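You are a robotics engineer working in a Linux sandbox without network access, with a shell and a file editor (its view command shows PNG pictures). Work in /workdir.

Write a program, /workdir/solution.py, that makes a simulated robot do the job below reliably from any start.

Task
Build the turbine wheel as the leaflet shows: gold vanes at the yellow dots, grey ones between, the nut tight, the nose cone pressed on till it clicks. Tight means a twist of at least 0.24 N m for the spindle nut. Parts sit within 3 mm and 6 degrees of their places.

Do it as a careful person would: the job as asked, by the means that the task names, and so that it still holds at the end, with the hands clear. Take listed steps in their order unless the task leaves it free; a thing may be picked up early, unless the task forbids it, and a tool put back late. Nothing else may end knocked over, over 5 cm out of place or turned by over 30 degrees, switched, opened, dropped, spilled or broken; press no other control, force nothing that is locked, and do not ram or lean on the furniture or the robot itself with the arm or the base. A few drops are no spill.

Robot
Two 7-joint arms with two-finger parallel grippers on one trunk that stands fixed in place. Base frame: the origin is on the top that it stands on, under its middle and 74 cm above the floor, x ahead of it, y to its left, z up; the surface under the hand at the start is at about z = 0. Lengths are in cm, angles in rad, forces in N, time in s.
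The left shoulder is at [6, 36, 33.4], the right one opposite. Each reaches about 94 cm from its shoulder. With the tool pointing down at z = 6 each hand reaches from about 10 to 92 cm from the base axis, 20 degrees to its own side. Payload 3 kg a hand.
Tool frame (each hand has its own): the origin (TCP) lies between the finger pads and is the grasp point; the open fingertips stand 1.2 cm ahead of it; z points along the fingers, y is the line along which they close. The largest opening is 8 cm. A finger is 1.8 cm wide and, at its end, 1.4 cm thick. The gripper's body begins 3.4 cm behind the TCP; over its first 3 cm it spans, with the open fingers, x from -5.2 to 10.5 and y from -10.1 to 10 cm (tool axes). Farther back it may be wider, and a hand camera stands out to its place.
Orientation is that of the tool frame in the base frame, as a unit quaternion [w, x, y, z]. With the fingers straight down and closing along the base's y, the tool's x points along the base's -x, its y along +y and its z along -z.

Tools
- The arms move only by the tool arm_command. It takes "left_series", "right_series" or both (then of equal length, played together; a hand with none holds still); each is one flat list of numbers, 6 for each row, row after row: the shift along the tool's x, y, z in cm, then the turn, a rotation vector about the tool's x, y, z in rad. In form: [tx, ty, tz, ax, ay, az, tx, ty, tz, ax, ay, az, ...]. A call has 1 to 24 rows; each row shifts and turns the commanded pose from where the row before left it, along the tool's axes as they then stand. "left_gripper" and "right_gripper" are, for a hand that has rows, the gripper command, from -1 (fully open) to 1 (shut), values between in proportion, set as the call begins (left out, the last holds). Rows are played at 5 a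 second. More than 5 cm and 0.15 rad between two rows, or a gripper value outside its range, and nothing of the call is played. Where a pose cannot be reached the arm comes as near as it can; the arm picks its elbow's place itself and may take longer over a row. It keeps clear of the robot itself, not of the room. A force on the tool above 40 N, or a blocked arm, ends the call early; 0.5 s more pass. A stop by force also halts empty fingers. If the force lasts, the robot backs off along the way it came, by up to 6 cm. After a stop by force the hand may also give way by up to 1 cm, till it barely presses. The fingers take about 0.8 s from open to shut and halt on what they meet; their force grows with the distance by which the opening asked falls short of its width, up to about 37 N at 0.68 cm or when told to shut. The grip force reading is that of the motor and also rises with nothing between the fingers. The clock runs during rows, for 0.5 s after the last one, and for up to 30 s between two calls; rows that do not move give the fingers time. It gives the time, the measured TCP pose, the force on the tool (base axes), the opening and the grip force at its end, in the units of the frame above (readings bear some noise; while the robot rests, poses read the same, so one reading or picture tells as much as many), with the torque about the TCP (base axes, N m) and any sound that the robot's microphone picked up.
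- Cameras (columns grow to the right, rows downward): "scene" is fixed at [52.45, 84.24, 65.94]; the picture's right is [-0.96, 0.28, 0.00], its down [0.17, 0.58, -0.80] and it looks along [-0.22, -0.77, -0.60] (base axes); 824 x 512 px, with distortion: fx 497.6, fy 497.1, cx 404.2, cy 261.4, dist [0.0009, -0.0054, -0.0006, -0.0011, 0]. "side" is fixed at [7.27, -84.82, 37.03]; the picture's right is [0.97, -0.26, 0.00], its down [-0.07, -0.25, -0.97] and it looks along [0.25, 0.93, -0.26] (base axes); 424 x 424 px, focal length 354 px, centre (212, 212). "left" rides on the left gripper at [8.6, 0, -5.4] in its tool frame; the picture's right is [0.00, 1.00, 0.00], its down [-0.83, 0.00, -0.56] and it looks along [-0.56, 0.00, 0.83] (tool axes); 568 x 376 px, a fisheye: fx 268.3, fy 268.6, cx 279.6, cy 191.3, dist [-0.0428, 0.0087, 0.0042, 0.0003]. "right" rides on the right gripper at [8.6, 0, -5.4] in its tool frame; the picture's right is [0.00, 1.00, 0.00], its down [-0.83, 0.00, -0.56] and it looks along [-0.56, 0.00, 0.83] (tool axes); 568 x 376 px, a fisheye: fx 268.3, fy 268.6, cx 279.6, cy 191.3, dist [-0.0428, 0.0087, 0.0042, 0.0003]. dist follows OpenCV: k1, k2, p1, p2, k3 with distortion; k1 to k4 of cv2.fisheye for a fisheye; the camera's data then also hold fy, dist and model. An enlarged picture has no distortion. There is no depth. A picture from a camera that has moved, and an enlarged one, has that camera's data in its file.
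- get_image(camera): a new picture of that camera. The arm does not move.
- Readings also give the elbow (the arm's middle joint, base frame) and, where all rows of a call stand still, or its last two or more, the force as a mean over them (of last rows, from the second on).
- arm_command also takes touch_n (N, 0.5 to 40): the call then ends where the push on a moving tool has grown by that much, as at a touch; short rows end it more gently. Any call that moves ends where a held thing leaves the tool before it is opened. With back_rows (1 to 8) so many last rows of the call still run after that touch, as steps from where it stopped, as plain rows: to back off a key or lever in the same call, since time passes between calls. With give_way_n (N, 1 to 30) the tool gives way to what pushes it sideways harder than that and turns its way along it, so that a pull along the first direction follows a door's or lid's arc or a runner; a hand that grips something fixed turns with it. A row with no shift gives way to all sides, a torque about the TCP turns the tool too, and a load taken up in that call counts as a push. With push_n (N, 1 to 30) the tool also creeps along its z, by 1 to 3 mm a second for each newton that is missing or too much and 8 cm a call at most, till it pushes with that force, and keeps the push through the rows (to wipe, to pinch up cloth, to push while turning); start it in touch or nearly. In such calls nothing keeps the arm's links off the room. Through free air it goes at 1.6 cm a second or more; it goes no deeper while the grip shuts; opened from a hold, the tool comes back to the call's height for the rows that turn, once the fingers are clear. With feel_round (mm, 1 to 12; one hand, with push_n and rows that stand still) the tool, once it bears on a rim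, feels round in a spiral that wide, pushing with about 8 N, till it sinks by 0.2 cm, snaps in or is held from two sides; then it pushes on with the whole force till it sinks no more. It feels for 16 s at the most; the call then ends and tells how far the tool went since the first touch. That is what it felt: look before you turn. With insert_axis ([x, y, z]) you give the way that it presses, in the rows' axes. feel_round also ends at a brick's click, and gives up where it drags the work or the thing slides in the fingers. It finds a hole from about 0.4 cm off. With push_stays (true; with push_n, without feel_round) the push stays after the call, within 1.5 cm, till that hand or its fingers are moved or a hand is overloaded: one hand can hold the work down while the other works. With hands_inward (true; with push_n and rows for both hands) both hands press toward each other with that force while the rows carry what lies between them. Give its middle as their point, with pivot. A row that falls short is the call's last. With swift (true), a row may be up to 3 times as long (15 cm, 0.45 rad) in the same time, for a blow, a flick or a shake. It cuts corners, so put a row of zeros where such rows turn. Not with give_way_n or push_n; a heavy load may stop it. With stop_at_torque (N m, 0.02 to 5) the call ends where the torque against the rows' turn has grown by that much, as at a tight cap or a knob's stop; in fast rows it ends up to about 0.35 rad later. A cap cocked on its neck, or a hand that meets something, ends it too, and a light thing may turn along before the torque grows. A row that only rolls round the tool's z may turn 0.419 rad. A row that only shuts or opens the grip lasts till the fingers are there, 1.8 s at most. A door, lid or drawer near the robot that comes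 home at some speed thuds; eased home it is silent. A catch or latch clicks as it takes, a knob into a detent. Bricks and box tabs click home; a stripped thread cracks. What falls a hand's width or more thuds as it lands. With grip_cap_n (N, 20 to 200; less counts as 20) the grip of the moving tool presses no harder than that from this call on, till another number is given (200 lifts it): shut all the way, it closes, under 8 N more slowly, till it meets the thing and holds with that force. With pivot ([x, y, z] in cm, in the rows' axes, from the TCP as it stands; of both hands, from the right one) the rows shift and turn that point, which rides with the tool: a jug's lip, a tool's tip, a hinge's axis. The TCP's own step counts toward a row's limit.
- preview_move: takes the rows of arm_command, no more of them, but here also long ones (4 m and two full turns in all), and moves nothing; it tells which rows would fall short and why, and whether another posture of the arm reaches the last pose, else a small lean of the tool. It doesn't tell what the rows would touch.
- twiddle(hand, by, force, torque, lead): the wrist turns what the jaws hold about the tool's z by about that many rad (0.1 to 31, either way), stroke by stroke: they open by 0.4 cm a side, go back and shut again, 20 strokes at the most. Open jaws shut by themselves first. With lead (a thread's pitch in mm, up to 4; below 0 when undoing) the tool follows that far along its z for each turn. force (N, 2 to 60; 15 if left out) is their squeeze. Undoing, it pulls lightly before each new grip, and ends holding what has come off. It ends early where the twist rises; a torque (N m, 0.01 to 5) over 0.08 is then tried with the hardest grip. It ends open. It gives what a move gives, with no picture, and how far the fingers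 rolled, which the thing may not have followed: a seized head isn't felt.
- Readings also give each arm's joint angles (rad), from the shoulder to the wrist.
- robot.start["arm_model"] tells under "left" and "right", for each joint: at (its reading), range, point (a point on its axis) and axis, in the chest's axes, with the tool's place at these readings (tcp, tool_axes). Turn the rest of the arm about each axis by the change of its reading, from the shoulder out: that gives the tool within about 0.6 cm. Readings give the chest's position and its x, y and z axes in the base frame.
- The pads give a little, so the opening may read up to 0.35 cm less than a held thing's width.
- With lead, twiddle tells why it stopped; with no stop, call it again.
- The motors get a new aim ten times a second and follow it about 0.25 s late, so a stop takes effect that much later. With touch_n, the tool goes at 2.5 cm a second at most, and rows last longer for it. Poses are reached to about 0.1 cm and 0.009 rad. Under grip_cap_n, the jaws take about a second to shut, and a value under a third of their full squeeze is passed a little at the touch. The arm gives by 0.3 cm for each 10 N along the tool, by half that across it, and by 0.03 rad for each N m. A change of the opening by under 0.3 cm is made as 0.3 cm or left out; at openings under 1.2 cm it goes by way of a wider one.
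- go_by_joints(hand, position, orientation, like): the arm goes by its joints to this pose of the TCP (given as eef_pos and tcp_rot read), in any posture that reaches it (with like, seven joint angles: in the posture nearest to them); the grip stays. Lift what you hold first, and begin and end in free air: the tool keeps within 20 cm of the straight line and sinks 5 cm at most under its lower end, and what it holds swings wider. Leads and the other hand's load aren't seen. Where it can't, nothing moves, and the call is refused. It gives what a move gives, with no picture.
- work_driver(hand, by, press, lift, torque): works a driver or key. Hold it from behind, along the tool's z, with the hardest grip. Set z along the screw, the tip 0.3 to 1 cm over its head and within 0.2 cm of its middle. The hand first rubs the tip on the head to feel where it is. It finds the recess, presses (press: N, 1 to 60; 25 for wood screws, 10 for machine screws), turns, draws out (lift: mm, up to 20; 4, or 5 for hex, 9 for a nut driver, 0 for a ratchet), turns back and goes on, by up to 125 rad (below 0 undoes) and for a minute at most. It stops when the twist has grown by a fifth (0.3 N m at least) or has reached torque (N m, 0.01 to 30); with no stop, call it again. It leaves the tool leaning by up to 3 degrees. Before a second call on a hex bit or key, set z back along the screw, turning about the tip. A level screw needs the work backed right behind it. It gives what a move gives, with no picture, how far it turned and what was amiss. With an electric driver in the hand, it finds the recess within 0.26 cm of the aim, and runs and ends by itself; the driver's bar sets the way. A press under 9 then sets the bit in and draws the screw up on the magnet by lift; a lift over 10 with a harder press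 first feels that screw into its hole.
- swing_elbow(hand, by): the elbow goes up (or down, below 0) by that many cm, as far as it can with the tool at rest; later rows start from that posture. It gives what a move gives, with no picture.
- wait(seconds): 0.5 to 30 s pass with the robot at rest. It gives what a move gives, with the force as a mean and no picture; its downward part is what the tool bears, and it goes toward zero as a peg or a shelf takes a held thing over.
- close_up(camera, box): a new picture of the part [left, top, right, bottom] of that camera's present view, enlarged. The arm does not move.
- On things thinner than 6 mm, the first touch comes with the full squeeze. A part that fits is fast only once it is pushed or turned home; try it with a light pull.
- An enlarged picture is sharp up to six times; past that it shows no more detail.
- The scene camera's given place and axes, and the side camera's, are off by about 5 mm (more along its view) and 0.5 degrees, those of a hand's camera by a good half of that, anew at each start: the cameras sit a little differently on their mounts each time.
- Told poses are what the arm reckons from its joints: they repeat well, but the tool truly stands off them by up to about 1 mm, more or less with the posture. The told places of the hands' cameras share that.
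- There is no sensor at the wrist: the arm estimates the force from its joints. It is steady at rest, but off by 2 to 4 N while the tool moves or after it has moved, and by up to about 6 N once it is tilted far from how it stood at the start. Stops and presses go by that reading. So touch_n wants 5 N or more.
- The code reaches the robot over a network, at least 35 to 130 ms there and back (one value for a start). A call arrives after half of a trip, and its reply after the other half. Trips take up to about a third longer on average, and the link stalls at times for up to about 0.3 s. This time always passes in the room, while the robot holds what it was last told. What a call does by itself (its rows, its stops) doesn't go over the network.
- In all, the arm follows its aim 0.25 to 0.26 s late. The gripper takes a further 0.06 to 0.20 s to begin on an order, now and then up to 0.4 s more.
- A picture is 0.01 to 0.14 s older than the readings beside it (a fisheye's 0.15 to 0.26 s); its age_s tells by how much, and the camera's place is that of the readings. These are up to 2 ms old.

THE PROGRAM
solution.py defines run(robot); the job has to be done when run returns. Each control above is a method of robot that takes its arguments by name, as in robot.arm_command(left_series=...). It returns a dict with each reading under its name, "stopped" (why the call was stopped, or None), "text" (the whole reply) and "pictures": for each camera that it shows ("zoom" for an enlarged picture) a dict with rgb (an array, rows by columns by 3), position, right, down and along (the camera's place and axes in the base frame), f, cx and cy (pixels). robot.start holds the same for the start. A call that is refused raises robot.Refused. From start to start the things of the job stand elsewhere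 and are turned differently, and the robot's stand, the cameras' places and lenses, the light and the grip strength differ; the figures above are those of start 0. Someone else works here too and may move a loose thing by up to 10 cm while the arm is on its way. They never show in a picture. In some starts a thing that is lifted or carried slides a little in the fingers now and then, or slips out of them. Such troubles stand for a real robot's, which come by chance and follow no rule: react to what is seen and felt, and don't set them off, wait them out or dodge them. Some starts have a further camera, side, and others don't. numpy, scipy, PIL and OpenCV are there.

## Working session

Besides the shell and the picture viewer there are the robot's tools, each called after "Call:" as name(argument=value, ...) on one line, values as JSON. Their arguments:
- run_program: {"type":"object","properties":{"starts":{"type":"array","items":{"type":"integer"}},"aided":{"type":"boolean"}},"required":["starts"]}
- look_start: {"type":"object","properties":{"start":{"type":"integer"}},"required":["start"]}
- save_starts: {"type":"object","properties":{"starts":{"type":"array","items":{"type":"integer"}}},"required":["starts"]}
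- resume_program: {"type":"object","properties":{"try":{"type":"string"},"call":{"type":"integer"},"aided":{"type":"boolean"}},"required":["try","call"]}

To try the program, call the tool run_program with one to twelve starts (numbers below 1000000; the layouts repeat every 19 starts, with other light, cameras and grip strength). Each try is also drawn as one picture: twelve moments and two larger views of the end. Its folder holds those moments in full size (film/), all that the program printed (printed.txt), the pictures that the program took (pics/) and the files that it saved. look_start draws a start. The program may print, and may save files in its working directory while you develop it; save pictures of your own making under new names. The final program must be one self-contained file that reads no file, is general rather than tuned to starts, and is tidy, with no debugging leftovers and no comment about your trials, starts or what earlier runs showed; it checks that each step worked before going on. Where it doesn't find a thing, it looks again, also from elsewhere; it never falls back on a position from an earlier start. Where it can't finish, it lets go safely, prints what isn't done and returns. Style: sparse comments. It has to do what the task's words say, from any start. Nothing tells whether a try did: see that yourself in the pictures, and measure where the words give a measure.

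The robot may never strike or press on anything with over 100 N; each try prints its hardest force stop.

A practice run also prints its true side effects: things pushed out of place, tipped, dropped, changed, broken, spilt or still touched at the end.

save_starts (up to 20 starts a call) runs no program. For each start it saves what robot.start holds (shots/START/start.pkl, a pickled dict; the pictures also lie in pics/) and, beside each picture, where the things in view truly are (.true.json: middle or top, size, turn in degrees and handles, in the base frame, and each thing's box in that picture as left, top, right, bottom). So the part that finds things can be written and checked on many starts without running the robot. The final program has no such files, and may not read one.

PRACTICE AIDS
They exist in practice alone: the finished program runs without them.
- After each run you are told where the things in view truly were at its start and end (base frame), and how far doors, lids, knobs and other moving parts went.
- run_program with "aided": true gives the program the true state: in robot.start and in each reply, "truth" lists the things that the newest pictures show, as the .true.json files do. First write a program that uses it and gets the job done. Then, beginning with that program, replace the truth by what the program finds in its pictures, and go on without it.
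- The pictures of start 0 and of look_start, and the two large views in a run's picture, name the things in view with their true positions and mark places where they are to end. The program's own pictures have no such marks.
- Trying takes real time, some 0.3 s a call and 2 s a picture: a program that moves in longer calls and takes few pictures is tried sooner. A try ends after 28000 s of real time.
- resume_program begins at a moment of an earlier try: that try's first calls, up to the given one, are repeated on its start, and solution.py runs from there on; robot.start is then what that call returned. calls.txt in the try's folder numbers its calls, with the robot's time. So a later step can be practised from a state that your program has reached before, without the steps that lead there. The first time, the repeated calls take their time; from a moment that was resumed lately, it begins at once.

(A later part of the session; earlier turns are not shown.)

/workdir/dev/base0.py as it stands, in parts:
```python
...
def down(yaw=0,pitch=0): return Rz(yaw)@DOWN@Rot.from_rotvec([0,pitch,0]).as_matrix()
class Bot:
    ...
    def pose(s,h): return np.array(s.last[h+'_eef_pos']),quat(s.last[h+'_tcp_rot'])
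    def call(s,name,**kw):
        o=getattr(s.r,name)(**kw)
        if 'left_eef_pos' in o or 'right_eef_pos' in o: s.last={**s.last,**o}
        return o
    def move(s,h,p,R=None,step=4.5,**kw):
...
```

```bash
cd /workdir; ls runs/002_start0 runs/002_start0/pics; cat runs/002_start0/calls.txt; head -c 5000 runs/002_start0/printed.txt | tail -c 2600
```

```text
runs/002_start0:
calls.txt
film
film.png
pics
printed.txt
solution.py

runs/002_start0/pics:
000_left.json
000_left.png
000_right.json
000_right.png
000_scene.json
000_scene.png
000_side.json
000_side.png
003_left.json
003_left.png
004_zoom.json
004_zoom.png
005_zoom.json
005_zoom.png
006_zoom.json
006_zoom.png
007_zoom.json
007_zoom.png
008_zoom.json
008_zoom.png
009_zoom.json
009_zoom.png
010_zoom.json
010_zoom.png
1 1.9 s arm_command
2 3.7 s arm_command
3 3.8 s get_image
4 3.9 s close_up
5 4.0 s close_up
6 4.0 s close_up
7 4.1 s close_up
8 4.2 s close_up
9 4.3 s close_up
10 4.4 s close_up
016, 1.079, 0.199]
left_elbow: [9.01, 34.91, 65.9]
right_eef_pos: [39.99, -40.06, 38.01]
right_tcp_rot: [0.001, 0.0, 1.0, 0.001]
right_force: [0.7, -0.9, 1.2]
right_ft_torque: [0.09, 0.35, -0.01]
right_opening: 7.99
right_finger_force: 0.1
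right_joint angles: [0.016, -0.689, -0.113, 2.58, -0.075, 1.248, -0.049]
right_elbow: [-7.81, -37.19, 63.01]
right joints allow a turn about the tool's z of: [3.142, -4.538]
chest position: [-0.01, 0.0, 33.37]
chest axes: [[1.0, -0.0002, 0.0], [0.0002, 1.0, 0.0], [0.0, 0.0, 1.0]] dict_keys(['stopped', 'text', 'time', 'left_eef_pos', 'left_tcp_rot', 'left_force', 'left_ft_torque', 'left_opening', 'left_finger_force', 'left_joint angles', 'left_elbow', 'right_eef_pos', 'right_tcp_rot', 'right_force', 'right_ft_torque', 'right_opening', 'right_finger_force', 'right_joint angles', 'right_elbow', "right joints allow a turn about the tool's z of", 'chest position', 'chest axes', 'truth', 'pictures']) dict_keys([])
time: 3.7
left_eef_pos: [44.9, 5.01, 25.02]
left_tcp_rot: [0.174, -0.002, 0.985, 0.0]
left_force: [0.9, 0.7, -0.1]
left_ft_torque: [0.03, 0.11, 0.01]
left_opening: 7.99
left_finger_force: 0.0
left_joint angles: [0.208, -0.141, 0.494, 2.532, -0.339, 0.49, 0.991]
left_elbow: [7.79, 31.61, 65.7]
right_eef_pos: [39.96, -40.05, 37.99]
right_tcp_rot: [0.0, 0.0, 1.0, 0.0]
right_force: [1.2, -1.7, 1.0]
right_ft_torque: [0.18, 0.4, 0.01]
right_opening: 7.99
right_finger_force: 0.0
right_joint angles: [0.016, -0.691, -0.113, 2.58, -0.075, 1.25, -0.047]
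right_elbow: [-7.8, -37.09, 63.0]
left joints allow a turn about the tool's z of: [4.712, -2.094]
chest position: [0.0, 0.0, 33.37]
chest axes: [[1.0, 0.0, 0.0], [0.0, 1.0, 0.0], [0.0, 0.0, 1.0]]
taken dict_keys(['stopped', 'text', 'taken', 'truth', 'pictures'])
1.92 times; it has an f, cx and cy of its own {'position': array([35.06,  5.07, 27.11]), 'right': array([-0.0036,  1.    , -0.0037]), 'down': array([0.5846, 0.005 , 0.8112]), 'along': array([ 8.113e-01,  8.000e-04, -5.847e-01]), 'f': 514.1, 'cx': 557.3, 'cy': 650.4, 'age_s': 0.201, 'rgb': (568, 568, 3)}
1.83 times; it has an f, cx and cy of its own {'position': array([35.09,  5.09, 27.1 ]), 'right': array([-0.0034,  1.    , -0.0038]), 'down': array([0.5849, 0.005 , 0.811 ]), 'along': array([ 8.110e-01,  5.000e-04, -5.849e-01]), 'f': 491.4, 'cx': -8.5, 'cy': 643.1, 'age_s': 0.214, 'rgb': (568, 568, 3)}
2.41 times; it has an f, cx and cy of its own {'position': array([35.1 ,  5.1 , 27.11]), 'right': array([-0.003 ,  1.    , -0.0041]), 'down': array([0.5851, 0.005 , 0.8109]), 'along': array([ 8.109e-01,  1.000e-04, -5.851
```

```bash
cd /workdir; python3 -c "
import cv2, numpy as np
ims=[cv2.imread(f'runs/002_start0/pics/{i:03d}_zoom.png') for i in range(4,11)]
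print([i.shape for i in ims])
cv2.imwrite('dev/a.png',np.vstack([np.hstack(ims[j*2:j*2+2]) for j in range(2)]))
"
```

```text
[(568, 568, 3), (568, 568, 3), (568, 568, 3), (568, 568, 3), (568, 568, 3), (568, 568, 3), (424, 424, 3)]
```

View /workdir/runs/002_start0/pics/003_left.png

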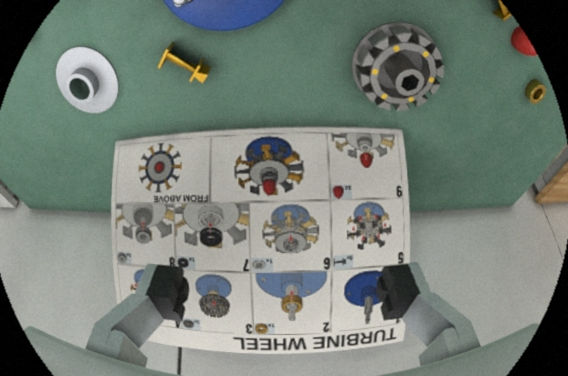

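View /workdir/dev/a.png

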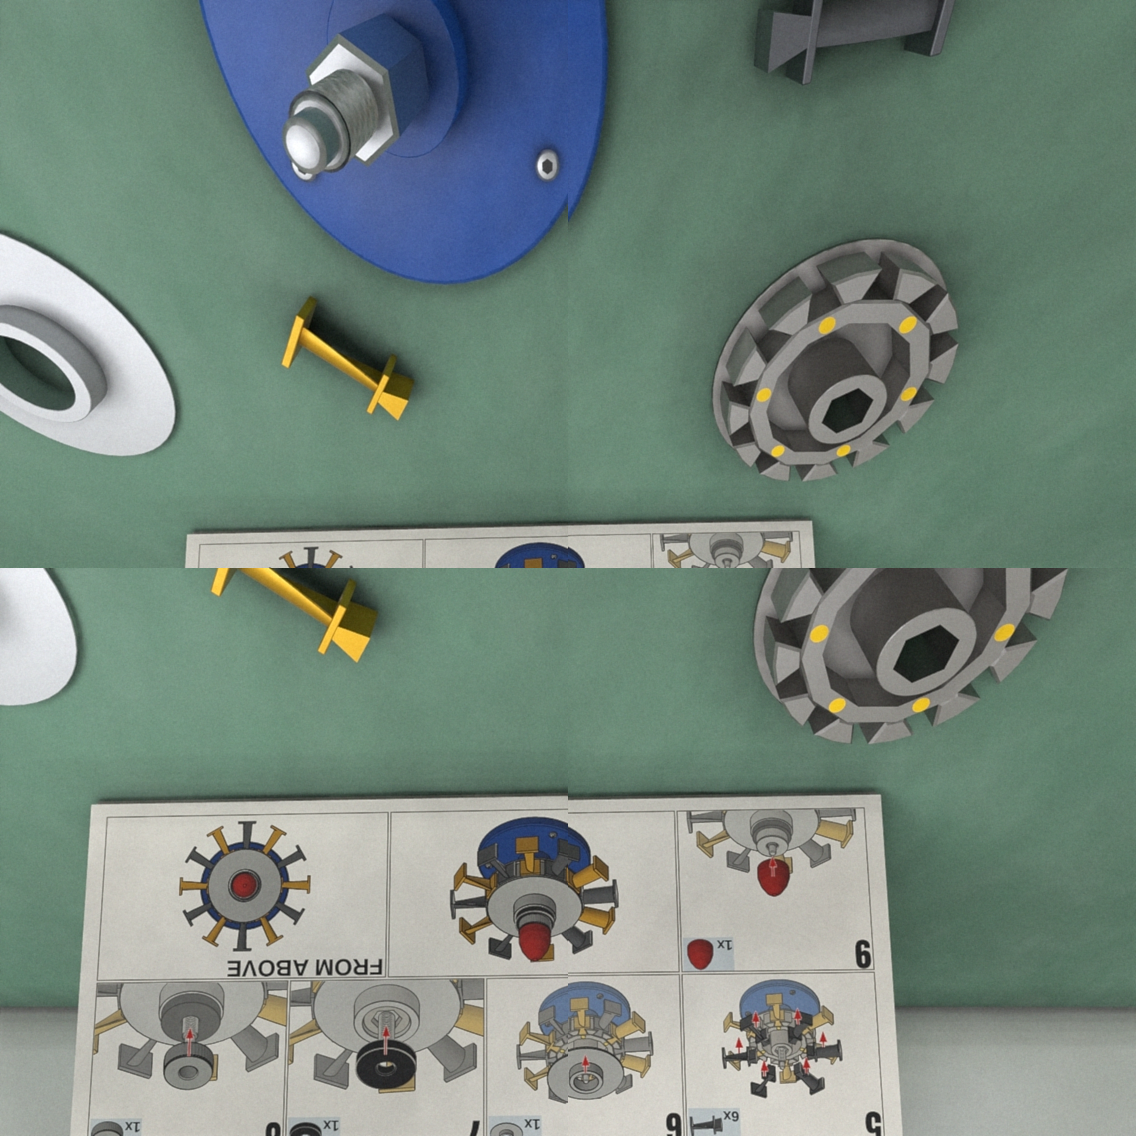

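```bash
cd /workdir; cat >> dev/base0.py <<'EOF'
CAMP=np.array([8.6,0,-5.4]); CAMA=np.array([-0.5625,0,0.8268])
def project(pic,P):
    d=np.asarray(P,float)-pic['position']
    x,y,z=d@pic['right'],d@pic['down'],d@pic['along']
    if pic.get('model')=='fisheye':
        r=np.hypot(x,y); th=np.arctan2(r,z); k=pic['dist']
        td=th*(1+k[0]*th**2+k[1]*th**4+k[2]*th**6+k[3]*th**8); s=td/np.maximum(r,1e-9)
        return np.stack([pic['cx']+pic['f']*x*s,pic['cy']+pic['fy']*y*s],-1)
    return np.stack([pic['cx']+pic['f']*x/z,pic['cy']+pic.get('fy',pic['f'])*y/z],-1)
def aim(b,h,target,dist,yaw,elev):
    # camera looks at target from dist, elevation elev (pi/2 straight down)
    pitch=elev-np.arctan2(0.8268,0.5625)
    R=down(yaw,pitch)
    p=np.array(target)-dist*(R@CAMA)-R@CAMP
    o=b.move(h,p,R); b.call('wait',seconds=0.8); return o
def zoom(b,h,P,rad,pic=None):
    if pic is None: pic=b.r.get_image(camera=h)['pictures'][h]
    u=project(pic,P); w=pic['f']*rad/np.linalg.norm(np.array(P)-pic['position'])
    box=[int(max(0,u[0]-w)),int(max(0,u[1]-w)),int(min(568,u[0]+w)),int(min(376,u[1]+w))]
    z=b.r.close_up(camera=h,box=box)['pictures']['zoom']; print(box,z['f'])
    return z
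EOF
cat dev/base0.py > solution.py; cat >> solution.py <<'EOF'
def run(robot):
    b=Bot(robot)
    o=b.move('right',[40,-40,38],down())
    o=b.move('left',[42,3,24],down(0,-0.6))
    b.call('wait',seconds=1)
    o=robot.get_image(camera='left')
    for j in range(3):
      for i in range(4):
        robot.close_up(camera='left',box=[130+i*75,45+j*70,215+i*75,130+j*70])
EOF
```

```text
(no output)
```

Call:
run_program(starts=[0])

```text
start 0: the program ran to its end; ended at 7 s after 16 calls; force stops 0; side effects: none; picture: runs/003_start0/film.png
truly, at the start (base frame, cm): brass sleeve middle [45.7, 44.4, 0.8], turned -49.0 degrees; turbine disc middle [47.7, 18.6, 2.1], turned 90.0 degrees; gold turbine vane middle [23.7, 4.4, 1.1], turned 67.0 degrees; grey turbine vane middle [24.1, 18.2, 1.1], turned 117.0 degrees; gold turbine vane middle [30.2, 15.6, 1.1], turned 81.0 degrees; grey turbine vane middle [36.1, 14.3, 1.1], turned 101.0 degrees; gold turbine vane middle [35.0, 28.6, 1.1], turned 54.0 degrees; grey turbine vane middle [11.5, 15.5, 1.1], turned 126.0 degrees; gold turbine vane middle [18.1, -10.5, 1.1], turned -117.0 degrees; grey turbine vane middle [25.9, -5.8, 1.1], turned -109.0 degrees; gold turbine vane middle [47.4, -5.1, 1.1], turned -127.0 degrees; grey turbine vane middle [33.4, -13.5, 1.1], turned -56.0 degrees; gold turbine vane middle [30.4, -24.6, 1.1], turned -128.0 degrees; grey turbine vane middle [37.2, -29.1, 1.1], turned -86.0 degrees; cover plate middle [47.4, -20.4, 1.0], turned -8.0 degrees; thick washer middle [13.0, -18.9, 0.5], turned -145.0 degrees
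truly, at the end (base frame, cm): brass sleeve middle [45.7, 44.4, 0.8], turned -49.0 degrees; turbine disc middle [47.7, 18.6, 2.1], turned 90.0 degrees; gold turbine vane middle [23.7, 4.4, 1.1], turned 67.0 degrees; grey turbine vane middle [24.1, 18.2, 1.1], turned 117.0 degrees; gold turbine vane middle [30.2, 15.6, 1.1], turned 81.0 degrees; grey turbine vane middle [36.1, 14.3, 1.1], turned 101.0 degrees; gold turbine vane middle [35.0, 28.6, 1.1], turned 54.0 degrees; grey turbine vane middle [11.5, 15.5, 1.1], turned 126.0 degrees; gold turbine vane middle [18.1, -10.5, 1.1], turned -117.0 degrees; grey turbine vane middle [25.9, -5.8, 1.1], turned -109.0 degrees; gold turbine vane middle [47.4, -5.1, 1.1], turned -127.0 degrees; grey turbine vane middle [33.4, -13.5, 1.1], turned -56.0 degrees; gold turbine vane middle [30.4, -24.6, 1.1], turned -128.0 degrees; grey turbine vane middle [37.2, -29.1, 1.1], turned -86.0 degrees; cover plate middle [47.4, -20.4, 1.0], turned -8.0 degrees; thick washer middle [13.0, -18.9, 0.5], turned -145.0 degrees
```

```bash
cd /workdir; cat > dev/mont.py <<'EOF'
import sys,cv2,numpy as np,glob
# mont.py out cols size rot files...
out,cols,size,rot=sys.argv[1],int(sys.argv[2]),int(sys.argv[3]),int(sys.argv[4])
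ims=[]
for f in sys.argv[5:]:
    i=cv2.imread(f)
    if rot: i=i[::-1,::-1]
    s=size/max(i.shape[:2]); i=cv2.resize(i,None,fx=s,fy=s,interpolation=cv2.INTER_AREA if s<1 else cv2.INTER_CUBIC)
    cv2.putText(i,f.split('/')[-1][:-4],(3,14),0,0.45,(0,255,255),1)
    ims.append(i)
H=max(i.shape[0] for i in ims);W=max(i.shape[1] for i in ims)
rows=-(-len(ims)//cols)
m=np.zeros((rows*H,cols*W,3),np.uint8)
for k,i in enumerate(ims): m[k//cols*H:k//cols*H+i.shape[0],k%cols*W:k%cols*W+i.shape[1]]=i
cv2.imwrite(out,m)
EOF
python3 dev/mont.py dev/a.png 4 420 1 $(ls -r runs/003_start0/pics/*zoom.png)
```

```text
(no output)
```

View /workdir/dev/a.png

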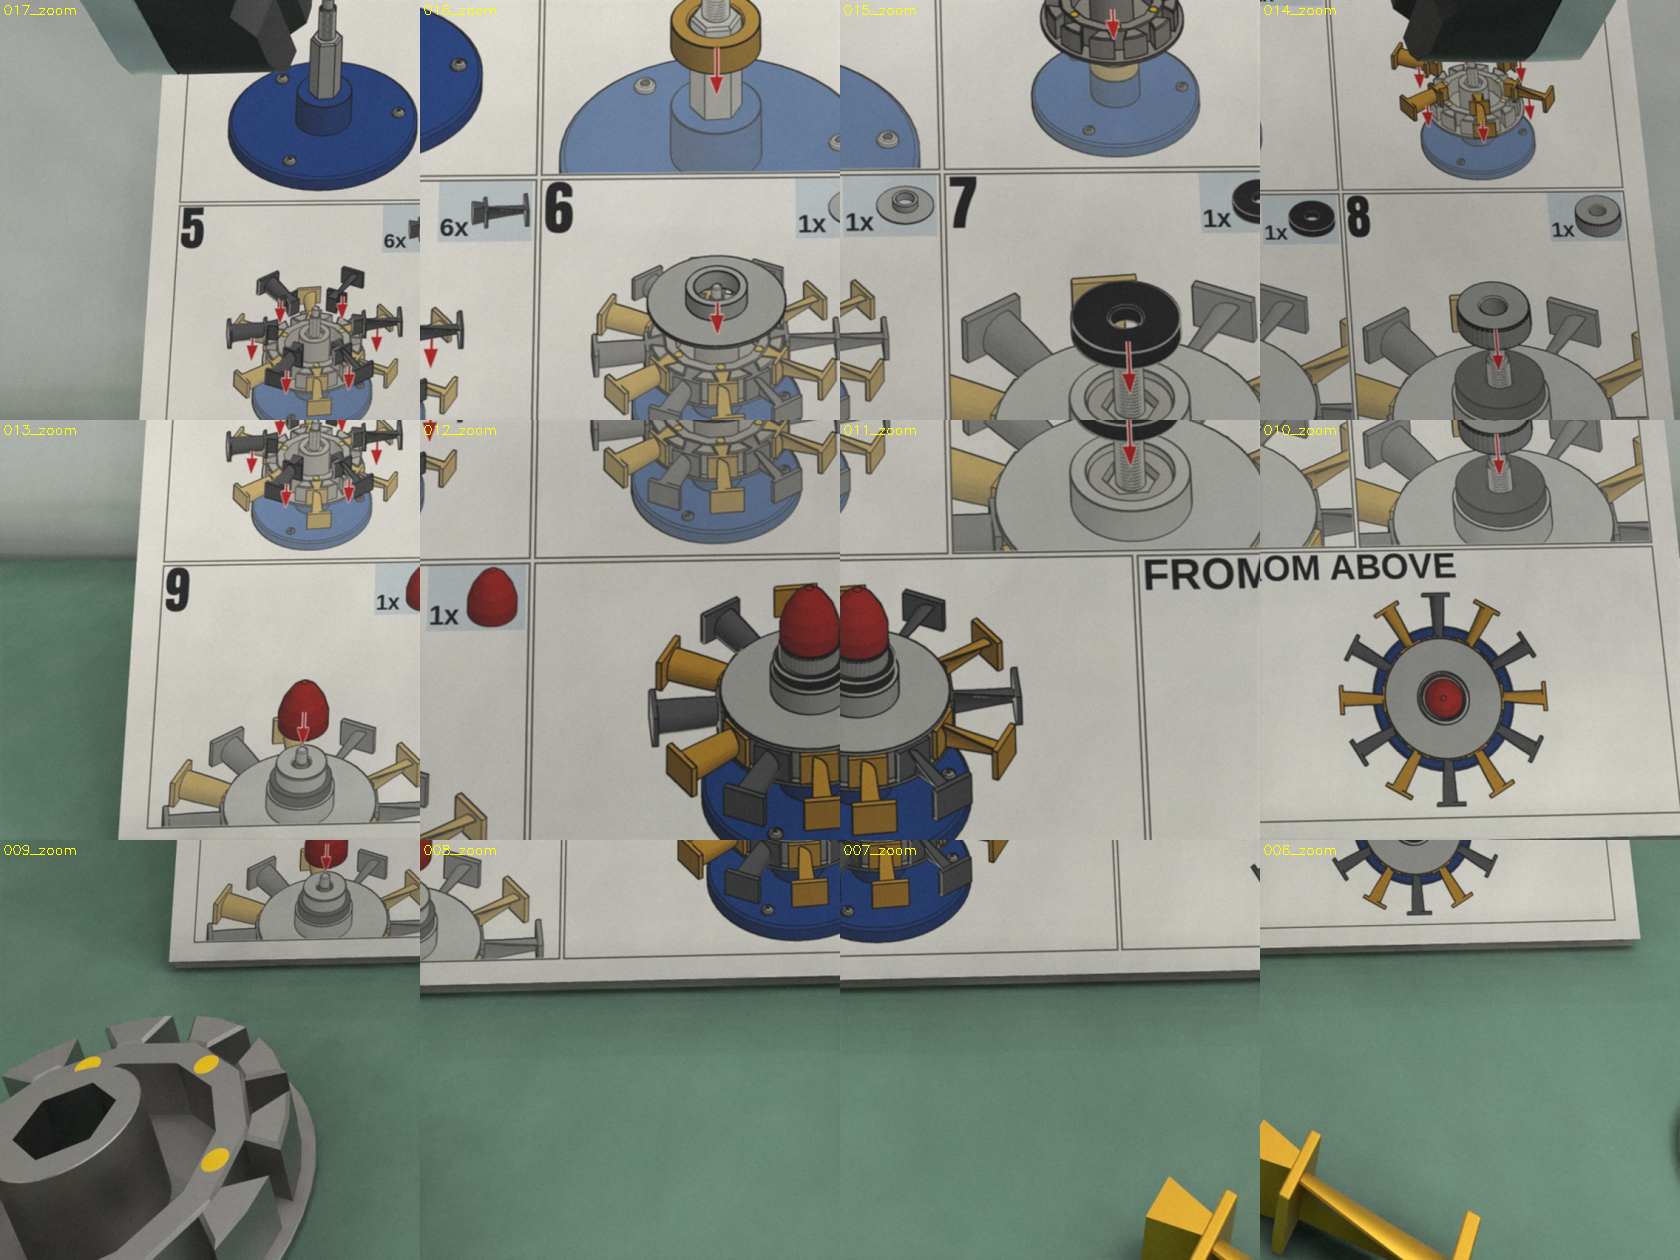

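```bash
cd /workdir; cat > dev/util.py <<'EOF'
import json,numpy as np,cv2
def load(p):
    d=json.load(open(p[:-4]+'.json' if p.endswith('.png') else p+'.json'))
    for k in ('position','right','down','along','dist'):
        if k in d: d[k]=np.array(d[k],float)
    d['rgb']=cv2.imread(p if p.endswith('.png') else p+'.png')[...,::-1].copy()
    return d
def ray(pic,u,v):
    x=(u-pic['cx'])/pic['f']; y=(v-pic['cy'])/pic.get('fy',pic['f'])
    return x*pic['right']+y*pic['down']+pic['along']
def back(pic,u,v,z):
    r=ray(pic,u,v); return pic['position']+r*(z-pic['position'][2])/r[2]
EOF
python3 -c "
import sys; sys.path.insert(0,'dev')
from util import *
p=load('shots/0/pics/000_scene')
for n,u,v,z in [('stand',356,268,1),('nut',365,190,1),('cone',397,403,1.5),('sleeve',367,457,1.6),('top',353,218,12)]: print(n,back(p,u,v,z))
"
```

```text
stand [38.71971532  1.02505776  1.        ]
nut [ 29.34030615 -31.7399934    1.        ]
cone [39.82201867 37.22996469  1.5       ]
sleeve [46.38902242 44.95973688  1.6       ]
top [38.18508383 -1.3550828  12.        ]
```

```bash
cd /workdir; cat dev/base0.py > solution.py; cat >> solution.py <<'EOF'
def run(robot):
    b=Bot(robot)
    H=np.pi/2
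    o=b.move('right',[40,-40,38],down())
    def look(h,P,dist,yaw,el,rad):
        p,R=b.pose(h)
        if p[2]<20: b.move(h,[p[0],p[1],22])
        pitch=el-np.arctan2(0.8268,0.5625); R=down(yaw,pitch)
        q=np.array(P)-dist*(R@CAMA)-R@CAMP
        b.move(h,[q[0],q[1],max(22,q[2])],R)
        o=aim(b,h,P,dist,yaw,el); print(P,q,b.pose(h)[0],o['stopped'])
        zoom(b,h,P,rad)
    look('left',[47.7,18.6,3],22,0,H,6.5)
    look('left',[47.7,18.6,2],26,0,0.5,6.5)
    look('left',[45.7,44.4,1],18,0,H,3)
    look('left',[45.7,44.4,1],24,0,0.5,3)
    look('left',[39.2,36.7,1.5],24,0,0.5,3)
    look('left',[39.2,36.7,1.5],20,0,H,3)
    look('left',[35,28.6,1.1],18,0,H,3.5)
    look('left',[35,28.6,1.1],24,-0.6,0.5,3.5)
    look('left',[35,28.6,1.1],24,0.94,0.5,3.5)
    look('left',[38.2,0.5,7],30,-0.6,0.4,8)
    look('left',[38.2,0.5,10],20,-0.6,0.4,3.5)
    look('left',[38.2,0.5,10],18,0,H,3)
    b.move('left',[40,30,35],down())
    look('right',[47.4,-20.4,1],20,0,H,6.5)
    look('right',[47.4,-20.4,1],26,0,0.5,6.5)
    look('right',[29,-32,1],18,0,H,3)
    look('right',[29,-32,1],24,-0.8,0.5,3)
    look('right',[13,-18.9,0.5],18,1.2,H,3)
EOF
```

```text
(no output)
```

Call:
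run_program(starts=[0], aided=true)

```text
start 0: the program ran to its end; ended at 87 s after 94 calls; force stops 0; side effects: none; picture: runs/004_start0/film.png
truly, at the start (base frame, cm): brass sleeve middle [45.7, 44.4, 0.8], turned -49.0 degrees; turbine disc middle [47.7, 18.6, 2.1], turned 90.0 degrees; gold turbine vane middle [23.7, 4.4, 1.1], turned 67.0 degrees; grey turbine vane middle [24.1, 18.2, 1.1], turned 117.0 degrees; gold turbine vane middle [30.2, 15.6, 1.1], turned 81.0 degrees; grey turbine vane middle [36.1, 14.3, 1.1], turned 101.0 degrees; gold turbine vane middle [35.0, 28.6, 1.1], turned 54.0 degrees; grey turbine vane middle [11.5, 15.5, 1.1], turned 126.0 degrees; gold turbine vane middle [18.1, -10.5, 1.1], turned -117.0 degrees; grey turbine vane middle [25.9, -5.8, 1.1], turned -109.0 degrees; gold turbine vane middle [47.4, -5.1, 1.1], turned -127.0 degrees; grey turbine vane middle [33.4, -13.5, 1.1], turned -56.0 degrees; gold turbine vane middle [30.4, -24.6, 1.1], turned -128.0 degrees; grey turbine vane middle [37.2, -29.1, 1.1], turned -86.0 degrees; cover plate middle [47.4, -20.4, 1.0], turned -8.0 degrees; thick washer middle [13.0, -18.9, 0.5], turned -145.0 degrees
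truly, at the end (base frame, cm): brass sleeve middle [45.7, 44.4, 0.8], turned -49.0 degrees; turbine disc middle [47.7, 18.6, 2.1], turned 90.0 degrees; gold turbine vane middle [23.7, 4.4, 1.1], turned 67.0 degrees; grey turbine vane middle [24.1, 18.2, 1.1], turned 117.0 degrees; gold turbine vane middle [30.2, 15.6, 1.1], turned 81.0 degrees; grey turbine vane middle [36.1, 14.3, 1.1], turned 101.0 degrees; gold turbine vane middle [35.0, 28.6, 1.1], turned 54.0 degrees; grey turbine vane middle [11.5, 15.5, 1.1], turned 126.0 degrees; gold turbine vane middle [18.1, -10.5, 1.1], turned -117.0 degrees; grey turbine vane middle [25.9, -5.8, 1.1], turned -109.0 degrees; gold turbine vane middle [47.4, -5.1, 1.1], turned -127.0 degrees; grey turbine vane middle [33.4, -13.5, 1.1], turned -56.0 degrees; gold turbine vane middle [30.4, -24.6, 1.1], turned -128.0 degrees; grey turbine vane middle [37.2, -29.1, 1.1], turned -86.0 degrees; cover plate middle [47.4, -20.4, 1.0], turned -8.0 degrees; thick washer middle [13.0, -18.9, 0.5], turned -145.0 degrees
[47.7, 18.6, 3] [51.77297086 18.6        15.69785027] [51.82 18.65 15.71] None
[199, 110, 357, 268] 899.0
[47.7, 18.6, 2] [34.99893614 18.6        13.57974836] [35.02 18.66 13.51] None
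[210, 124, 345, 258] 1074.5
[45.7, 44.4, 1] [49.77297086 44.4         9.69784129] [49.77 44.38  9.68] None
[233, 145, 323, 234] 1654.9
[45.7, 44.4, 1] [34.75410521 44.4        11.62089513] [37.   44.37 22.06] None
[252, 99, 306, 153] 2118.9
[39.2, 36.7, 1.5] [28.25410521 36.7        12.12089513] [37.   44.37 22.06] None
[171, 51, 230, 110] 1822.5
[39.2, 36.7, 1.5] [43.27297086 36.7        12.19784578] [43.17 36.67 12.08] None
[238, 150, 319, 231] 1849.3
[35, 28.6, 1.1] [39.07297086 28.6         9.79784129] [39.04 28.55  9.82] None
[228, 137, 332, 242] 1410.0
[35, 28.6, 1.1] [25.96596319 34.78051711 11.72089513] [31.12 32.3  21.88] None
[243, 116, 307, 180] 2118.9
[35, 28.6, 1.1] [28.54424233 19.760554   11.72089513] [31.12 32.3  21.88] None
[243, 116, 307, 180] 2118.9
[38.2, 0.5, 7] [23.77485879 10.36877007 18.81158412] [31.12 32.3  21.88] None
[58, 194, 158, 294] 767.0
[38.2, 0.5, 10] [31.37672028  5.16805681 17.91739196] [31.12 32.29 21.88] None
[77, 236, 122, 281] 1635.8
[38.2, 0.5, 10] [42.27297086  0.5        18.69784129] [42.28  0.5  18.64] None
[234, 145, 324, 234] 1654.9
[47.4, -20.4, 1] [ 51.47297086 -20.4         11.69784578] [ 51.56 -20.39  11.84] None
[191, 103, 365, 277] 804.0
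[47.4, -20.4, 1] [ 34.69893614 -20.4         12.57974836] [ 34.88 -20.3   20.99] None
[222, 70, 335, 183] 1212.4
[29, -32, 1] [ 33.07297086 -32.           9.69784129] [ 33.04 -31.92   9.63] None
[233, 147, 323, 237] 1654.9
[29, -32, 1] [ 21.37392166 -24.1478957   11.62089513] [ 26.42 -27.38  22.07] None
[246, 121, 301, 175] 2118.9
[13, -18.9, 0.5] [ 14.47587257 -15.10383197   9.19784129] [ 23.64 -24.46  21.97] None
[335, 9, 392, 67] 1447.8
```

```bash
cd /workdir; python3 dev/mont.py dev/a.png 5 380 1 $(ls runs/004_start0/pics/*zoom.png)
```

```text
(no output)
```

View /workdir/dev/a.png

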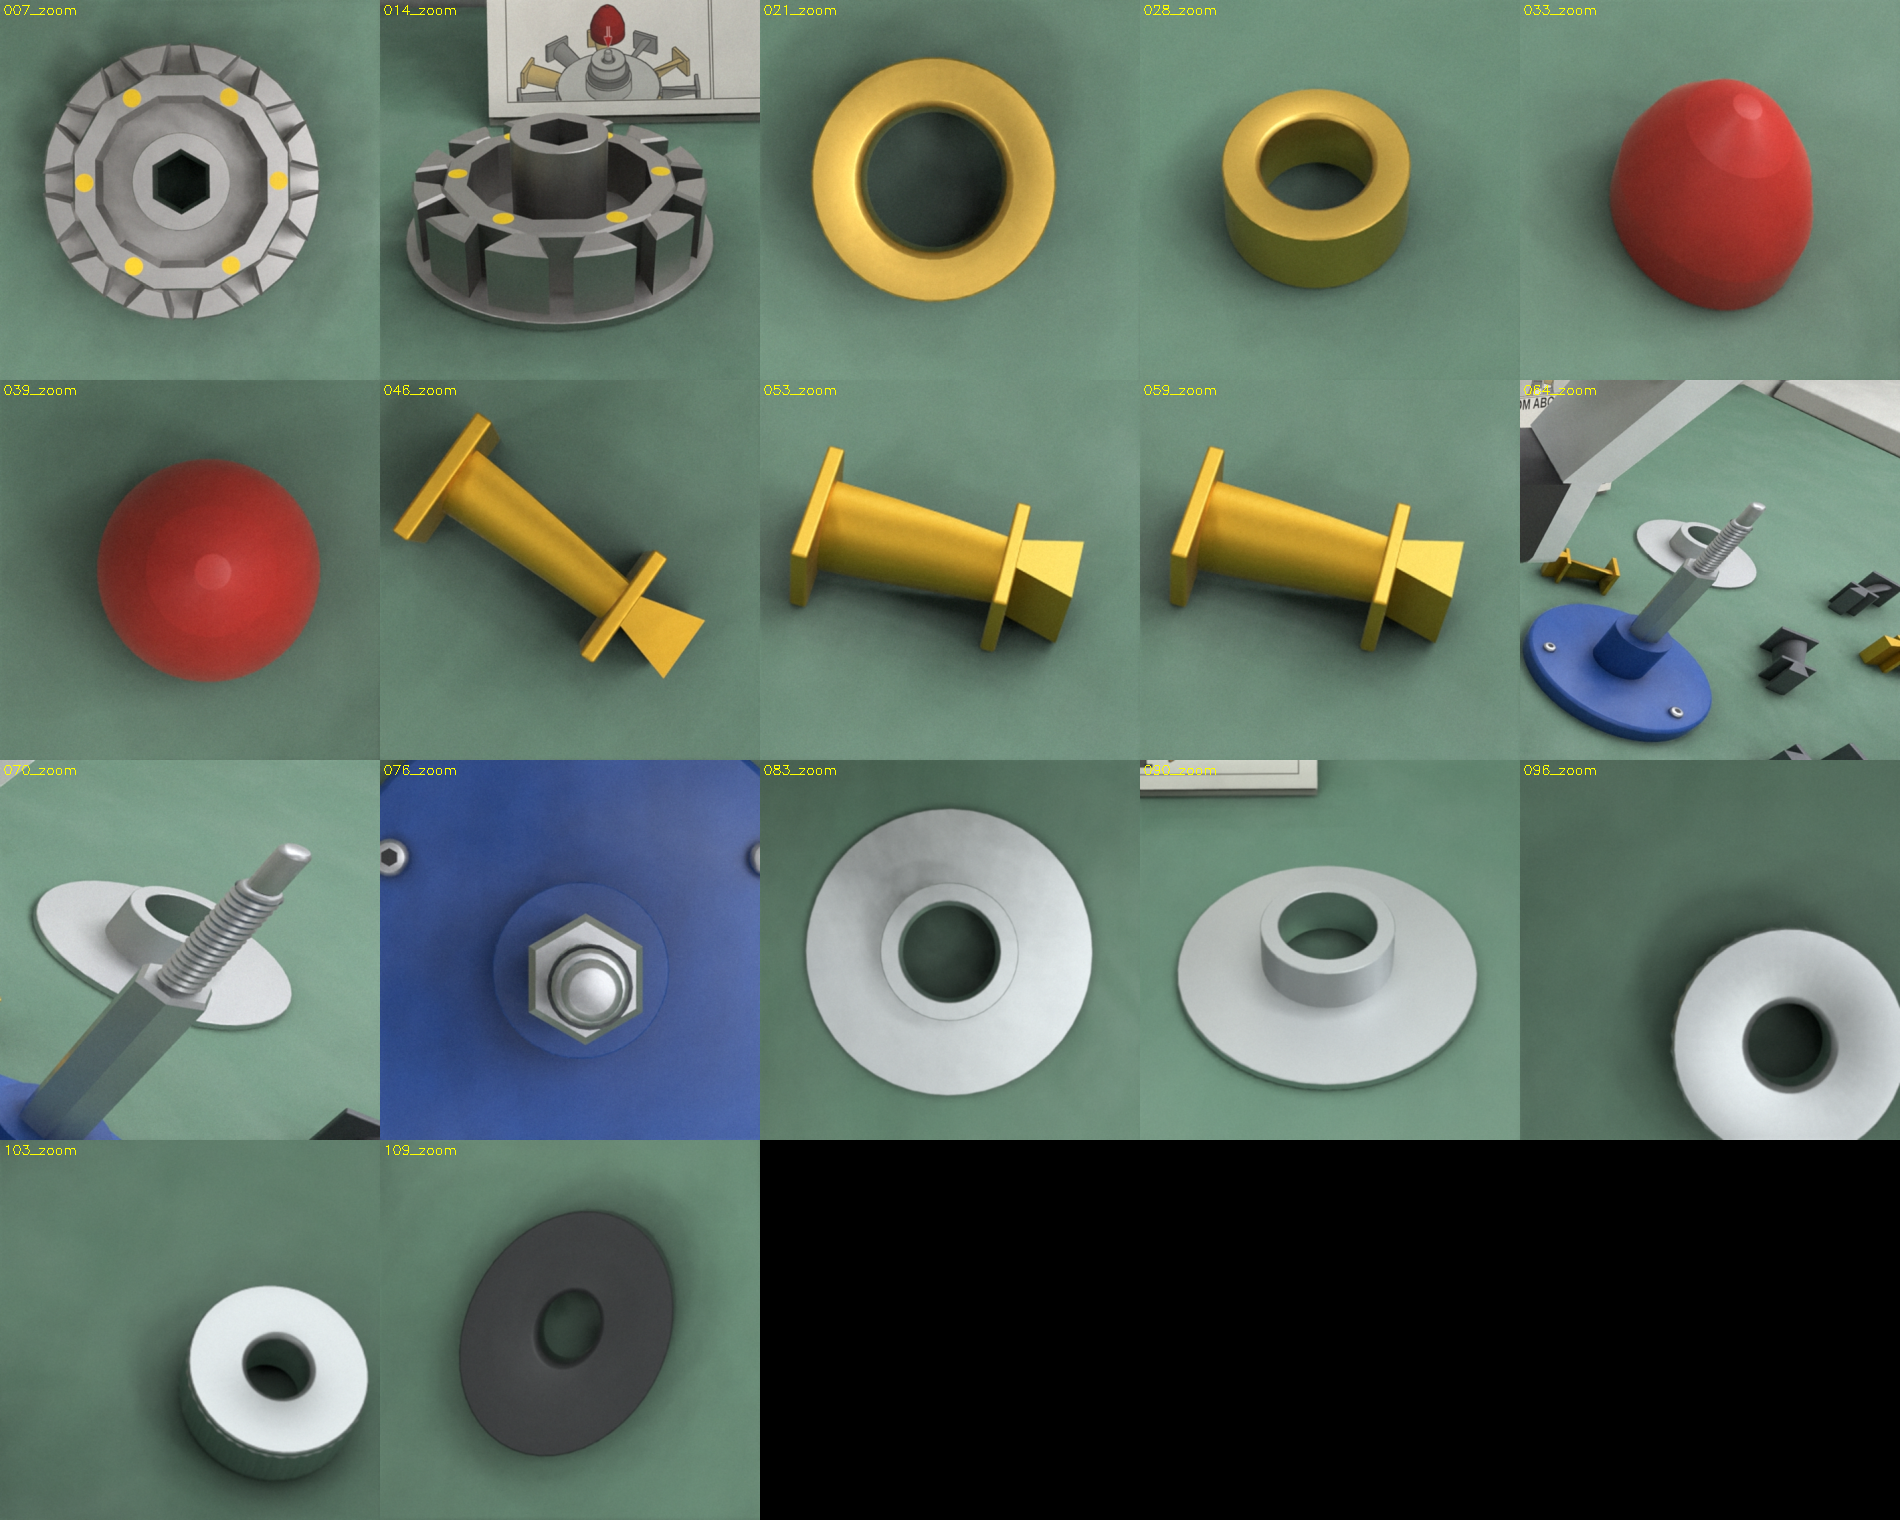

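```bash
cd /workdir; cat dev/base0.py > solution.py; cat >> solution.py <<'EOF'
def short(o): return '\n'.join(l for l in o['text'].split('\n') if not l.startswith(('right_','chest','left_ft','left_open','left_finger')))
def run(robot):
    b=Bot(robot)
    H=np.pi/2
    o=b.move('right',[45,-8,25],down(0))
    o=b.move('left',[45,25,25],down(-H,-0.85)); b.call('wait',seconds=1)
    zoom(b,'left',[45,-8,31],13)
    o=b.move('right',[45,-8,25],down(H)); b.call('wait',seconds=1)
    zoom(b,'left',[45,-8,31],13)
    zoom(b,'left',[45,-8,26],6)
    o=b.move('right',[45,-8,25],down(H),right_gripper=0.7); b.call('wait',seconds=1); print(b.last['right_opening'])
    zoom(b,'left',[45,-8,26],4)
    o=b.move('right',[45,-8,25],down(0)); b.call('wait',seconds=1)
    zoom(b,'left',[45,-8,26],4)
    o=b.move('right',[40,-40,38],down(),right_gripper=-1)
    o=b.move('left',[45,44,22],down(0,-0.47))
    o=b.move('left',[34.75,44.4,22],down(0,-0.47)); print(short(o))
    o=robot.preview_move(left_series=[-4.5,0,8.9,0,0,0]); print(o['text'])
    o=b.move('left',[34.75,44.4,12],down(0,-0.47)); print(short(o))
    o=b.move('left',[34.75,44.4,22],down(0,0)); print(short(o))
    o=b.move('left',[25,10,22],down(-H,0)); print(short(o))
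    o=b.move('left',[10,10,12],down(-H,0)); print(short(o))
EOF
```

```text
(no output)
```

Call:
run_program(starts=[0])

```text
start 0: the program ran to its end; ended at 33 s after 27 calls; force stops 0; side effects: none; picture: runs/005_start0/film.png
truly, at the start (base frame, cm): brass sleeve middle [45.7, 44.4, 0.8], turned -49.0 degrees; turbine disc middle [47.7, 18.6, 2.1], turned 90.0 degrees; gold turbine vane middle [23.7, 4.4, 1.1], turned 67.0 degrees; grey turbine vane middle [24.1, 18.2, 1.1], turned 117.0 degrees; gold turbine vane middle [30.2, 15.6, 1.1], turned 81.0 degrees; grey turbine vane middle [36.1, 14.3, 1.1], turned 101.0 degrees; gold turbine vane middle [35.0, 28.6, 1.1], turned 54.0 degrees; grey turbine vane middle [11.5, 15.5, 1.1], turned 126.0 degrees; gold turbine vane middle [18.1, -10.5, 1.1], turned -117.0 degrees; grey turbine vane middle [25.9, -5.8, 1.1], turned -109.0 degrees; gold turbine vane middle [47.4, -5.1, 1.1], turned -127.0 degrees; grey turbine vane middle [33.4, -13.5, 1.1], turned -56.0 degrees; gold turbine vane middle [30.4, -24.6, 1.1], turned -128.0 degrees; grey turbine vane middle [37.2, -29.1, 1.1], turned -86.0 degrees; cover plate middle [47.4, -20.4, 1.0], turned -8.0 degrees; thick washer middle [13.0, -18.9, 0.5], turned -145.0 degrees
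truly, at the end (base frame, cm): brass sleeve middle [45.7, 44.4, 0.8], turned -49.0 degrees; turbine disc middle [47.7, 18.6, 2.1], turned 90.0 degrees; gold turbine vane middle [23.7, 4.4, 1.1], turned 67.0 degrees; grey turbine vane middle [24.1, 18.2, 1.1], turned 117.0 degrees; gold turbine vane middle [30.2, 15.6, 1.1], turned 81.0 degrees; grey turbine vane middle [36.1, 14.3, 1.1], turned 101.0 degrees; gold turbine vane middle [35.0, 28.6, 1.1], turned 54.0 degrees; grey turbine vane middle [11.5, 15.5, 1.1], turned 126.0 degrees; gold turbine vane middle [18.1, -10.5, 1.1], turned -117.0 degrees; grey turbine vane middle [25.9, -5.8, 1.1], turned -109.0 degrees; gold turbine vane middle [47.4, -5.1, 1.1], turned -127.0 degrees; grey turbine vane middle [33.4, -13.5, 1.1], turned -56.0 degrees; gold turbine vane middle [30.4, -24.6, 1.1], turned -128.0 degrees; grey turbine vane middle [37.2, -29.1, 1.1], turned -86.0 degrees; cover plate middle [47.4, -20.4, 1.0], turned -8.0 degrees; thick washer middle [13.0, -18.9, 0.5], turned -145.0 degrees
[199, 198, 358, 358] 770.6
[199, 198, 358, 358] 770.6
[241, 210, 316, 285] 1898.8
1.16
[253, 223, 303, 273] 2118.9
[253, 223, 303, 273] 2118.9
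time: 26.1
left_eef_pos: [38.62, 44.25, 21.99]
left_tcp_rot: [0.235, 0.0, 0.972, -0.002]
left_force: [1.3, 0.5, 0.7]
left_joint angles: [-0.974, -0.915, 0.972, 3.035, 1.457, 0.737, -1.232]
left_elbow: [-0.78, 13.79, 56.41]
left hand out of reach, approached as far as the arm can: row 2 (row 2: joint 4 at its end (1 is at the shoulder); short by 0.4 cm and 0.0 rad)
left joints allow a turn about the tool's z of: [2.443, -3.316]
every row is in reach
time: 27.0
left_eef_pos: [38.54, 44.31, 21.37]
left_tcp_rot: [0.231, -0.001, 0.973, 0.001]
left_force: [2.3, 0.8, 0.0]
left_joint angles: [-1.11, -1.084, 1.126, 3.03, 1.566, 0.929, -1.255]
left_elbow: [1.0, 9.22, 51.31]
left hand out of reach, approached as far as the arm can: row 1 (row 1: joint 4 at its end (1 is at the shoulder); short by 2.9 cm and 0.0 rad)
left joints allow a turn about the tool's z of: [2.269, -3.316]
time: 28.4
left_eef_pos: [34.74, 44.44, 21.92]
left_tcp_rot: [0.002, 0.002, 1.0, -0.001]
left_force: [2.1, -0.3, 0.9]
left_joint angles: [-1.234, -1.098, 1.068, 2.901, 0.983, 1.225, -1.014]
left_elbow: [4.1, 8.81, 51.32]
left joints allow a turn about the tool's z of: [4.189, -3.316]
time: 31.8
left_eef_pos: [24.95, 9.96, 22.02]
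left_tcp_rot: [-0.001, 0.707, 0.707, -0.001]
left_force: [1.7, -0.8, 1.9]
left_joint angles: [-0.171, -1.199, 1.178, 2.815, 1.086, 1.342, -1.433]
left_elbow: [-20.6, 23.71, 47.8]
left joints allow a turn about the tool's z of: [3.84, -3.665]
time: 33.2
left_eef_pos: [10.01, 10.05, 11.98]
left_tcp_rot: [0.0, 0.706, 0.708, 0.0]
left_force: [0.1, 0.1, 1.9]
left_joint angles: [0.424, -1.264, 1.522, 3.025, 1.487, 1.272, -1.019]
left_elbow: [-24.68, 40.9, 43.29]
left joints allow a turn about the tool's z of: [2.618, -2.967]
```

```bash
cd /workdir; python3 dev/mont.py dev/a.png 3 568 1 $(ls runs/005_start0/pics/*zoom.png)
```

```text
(no output)
```

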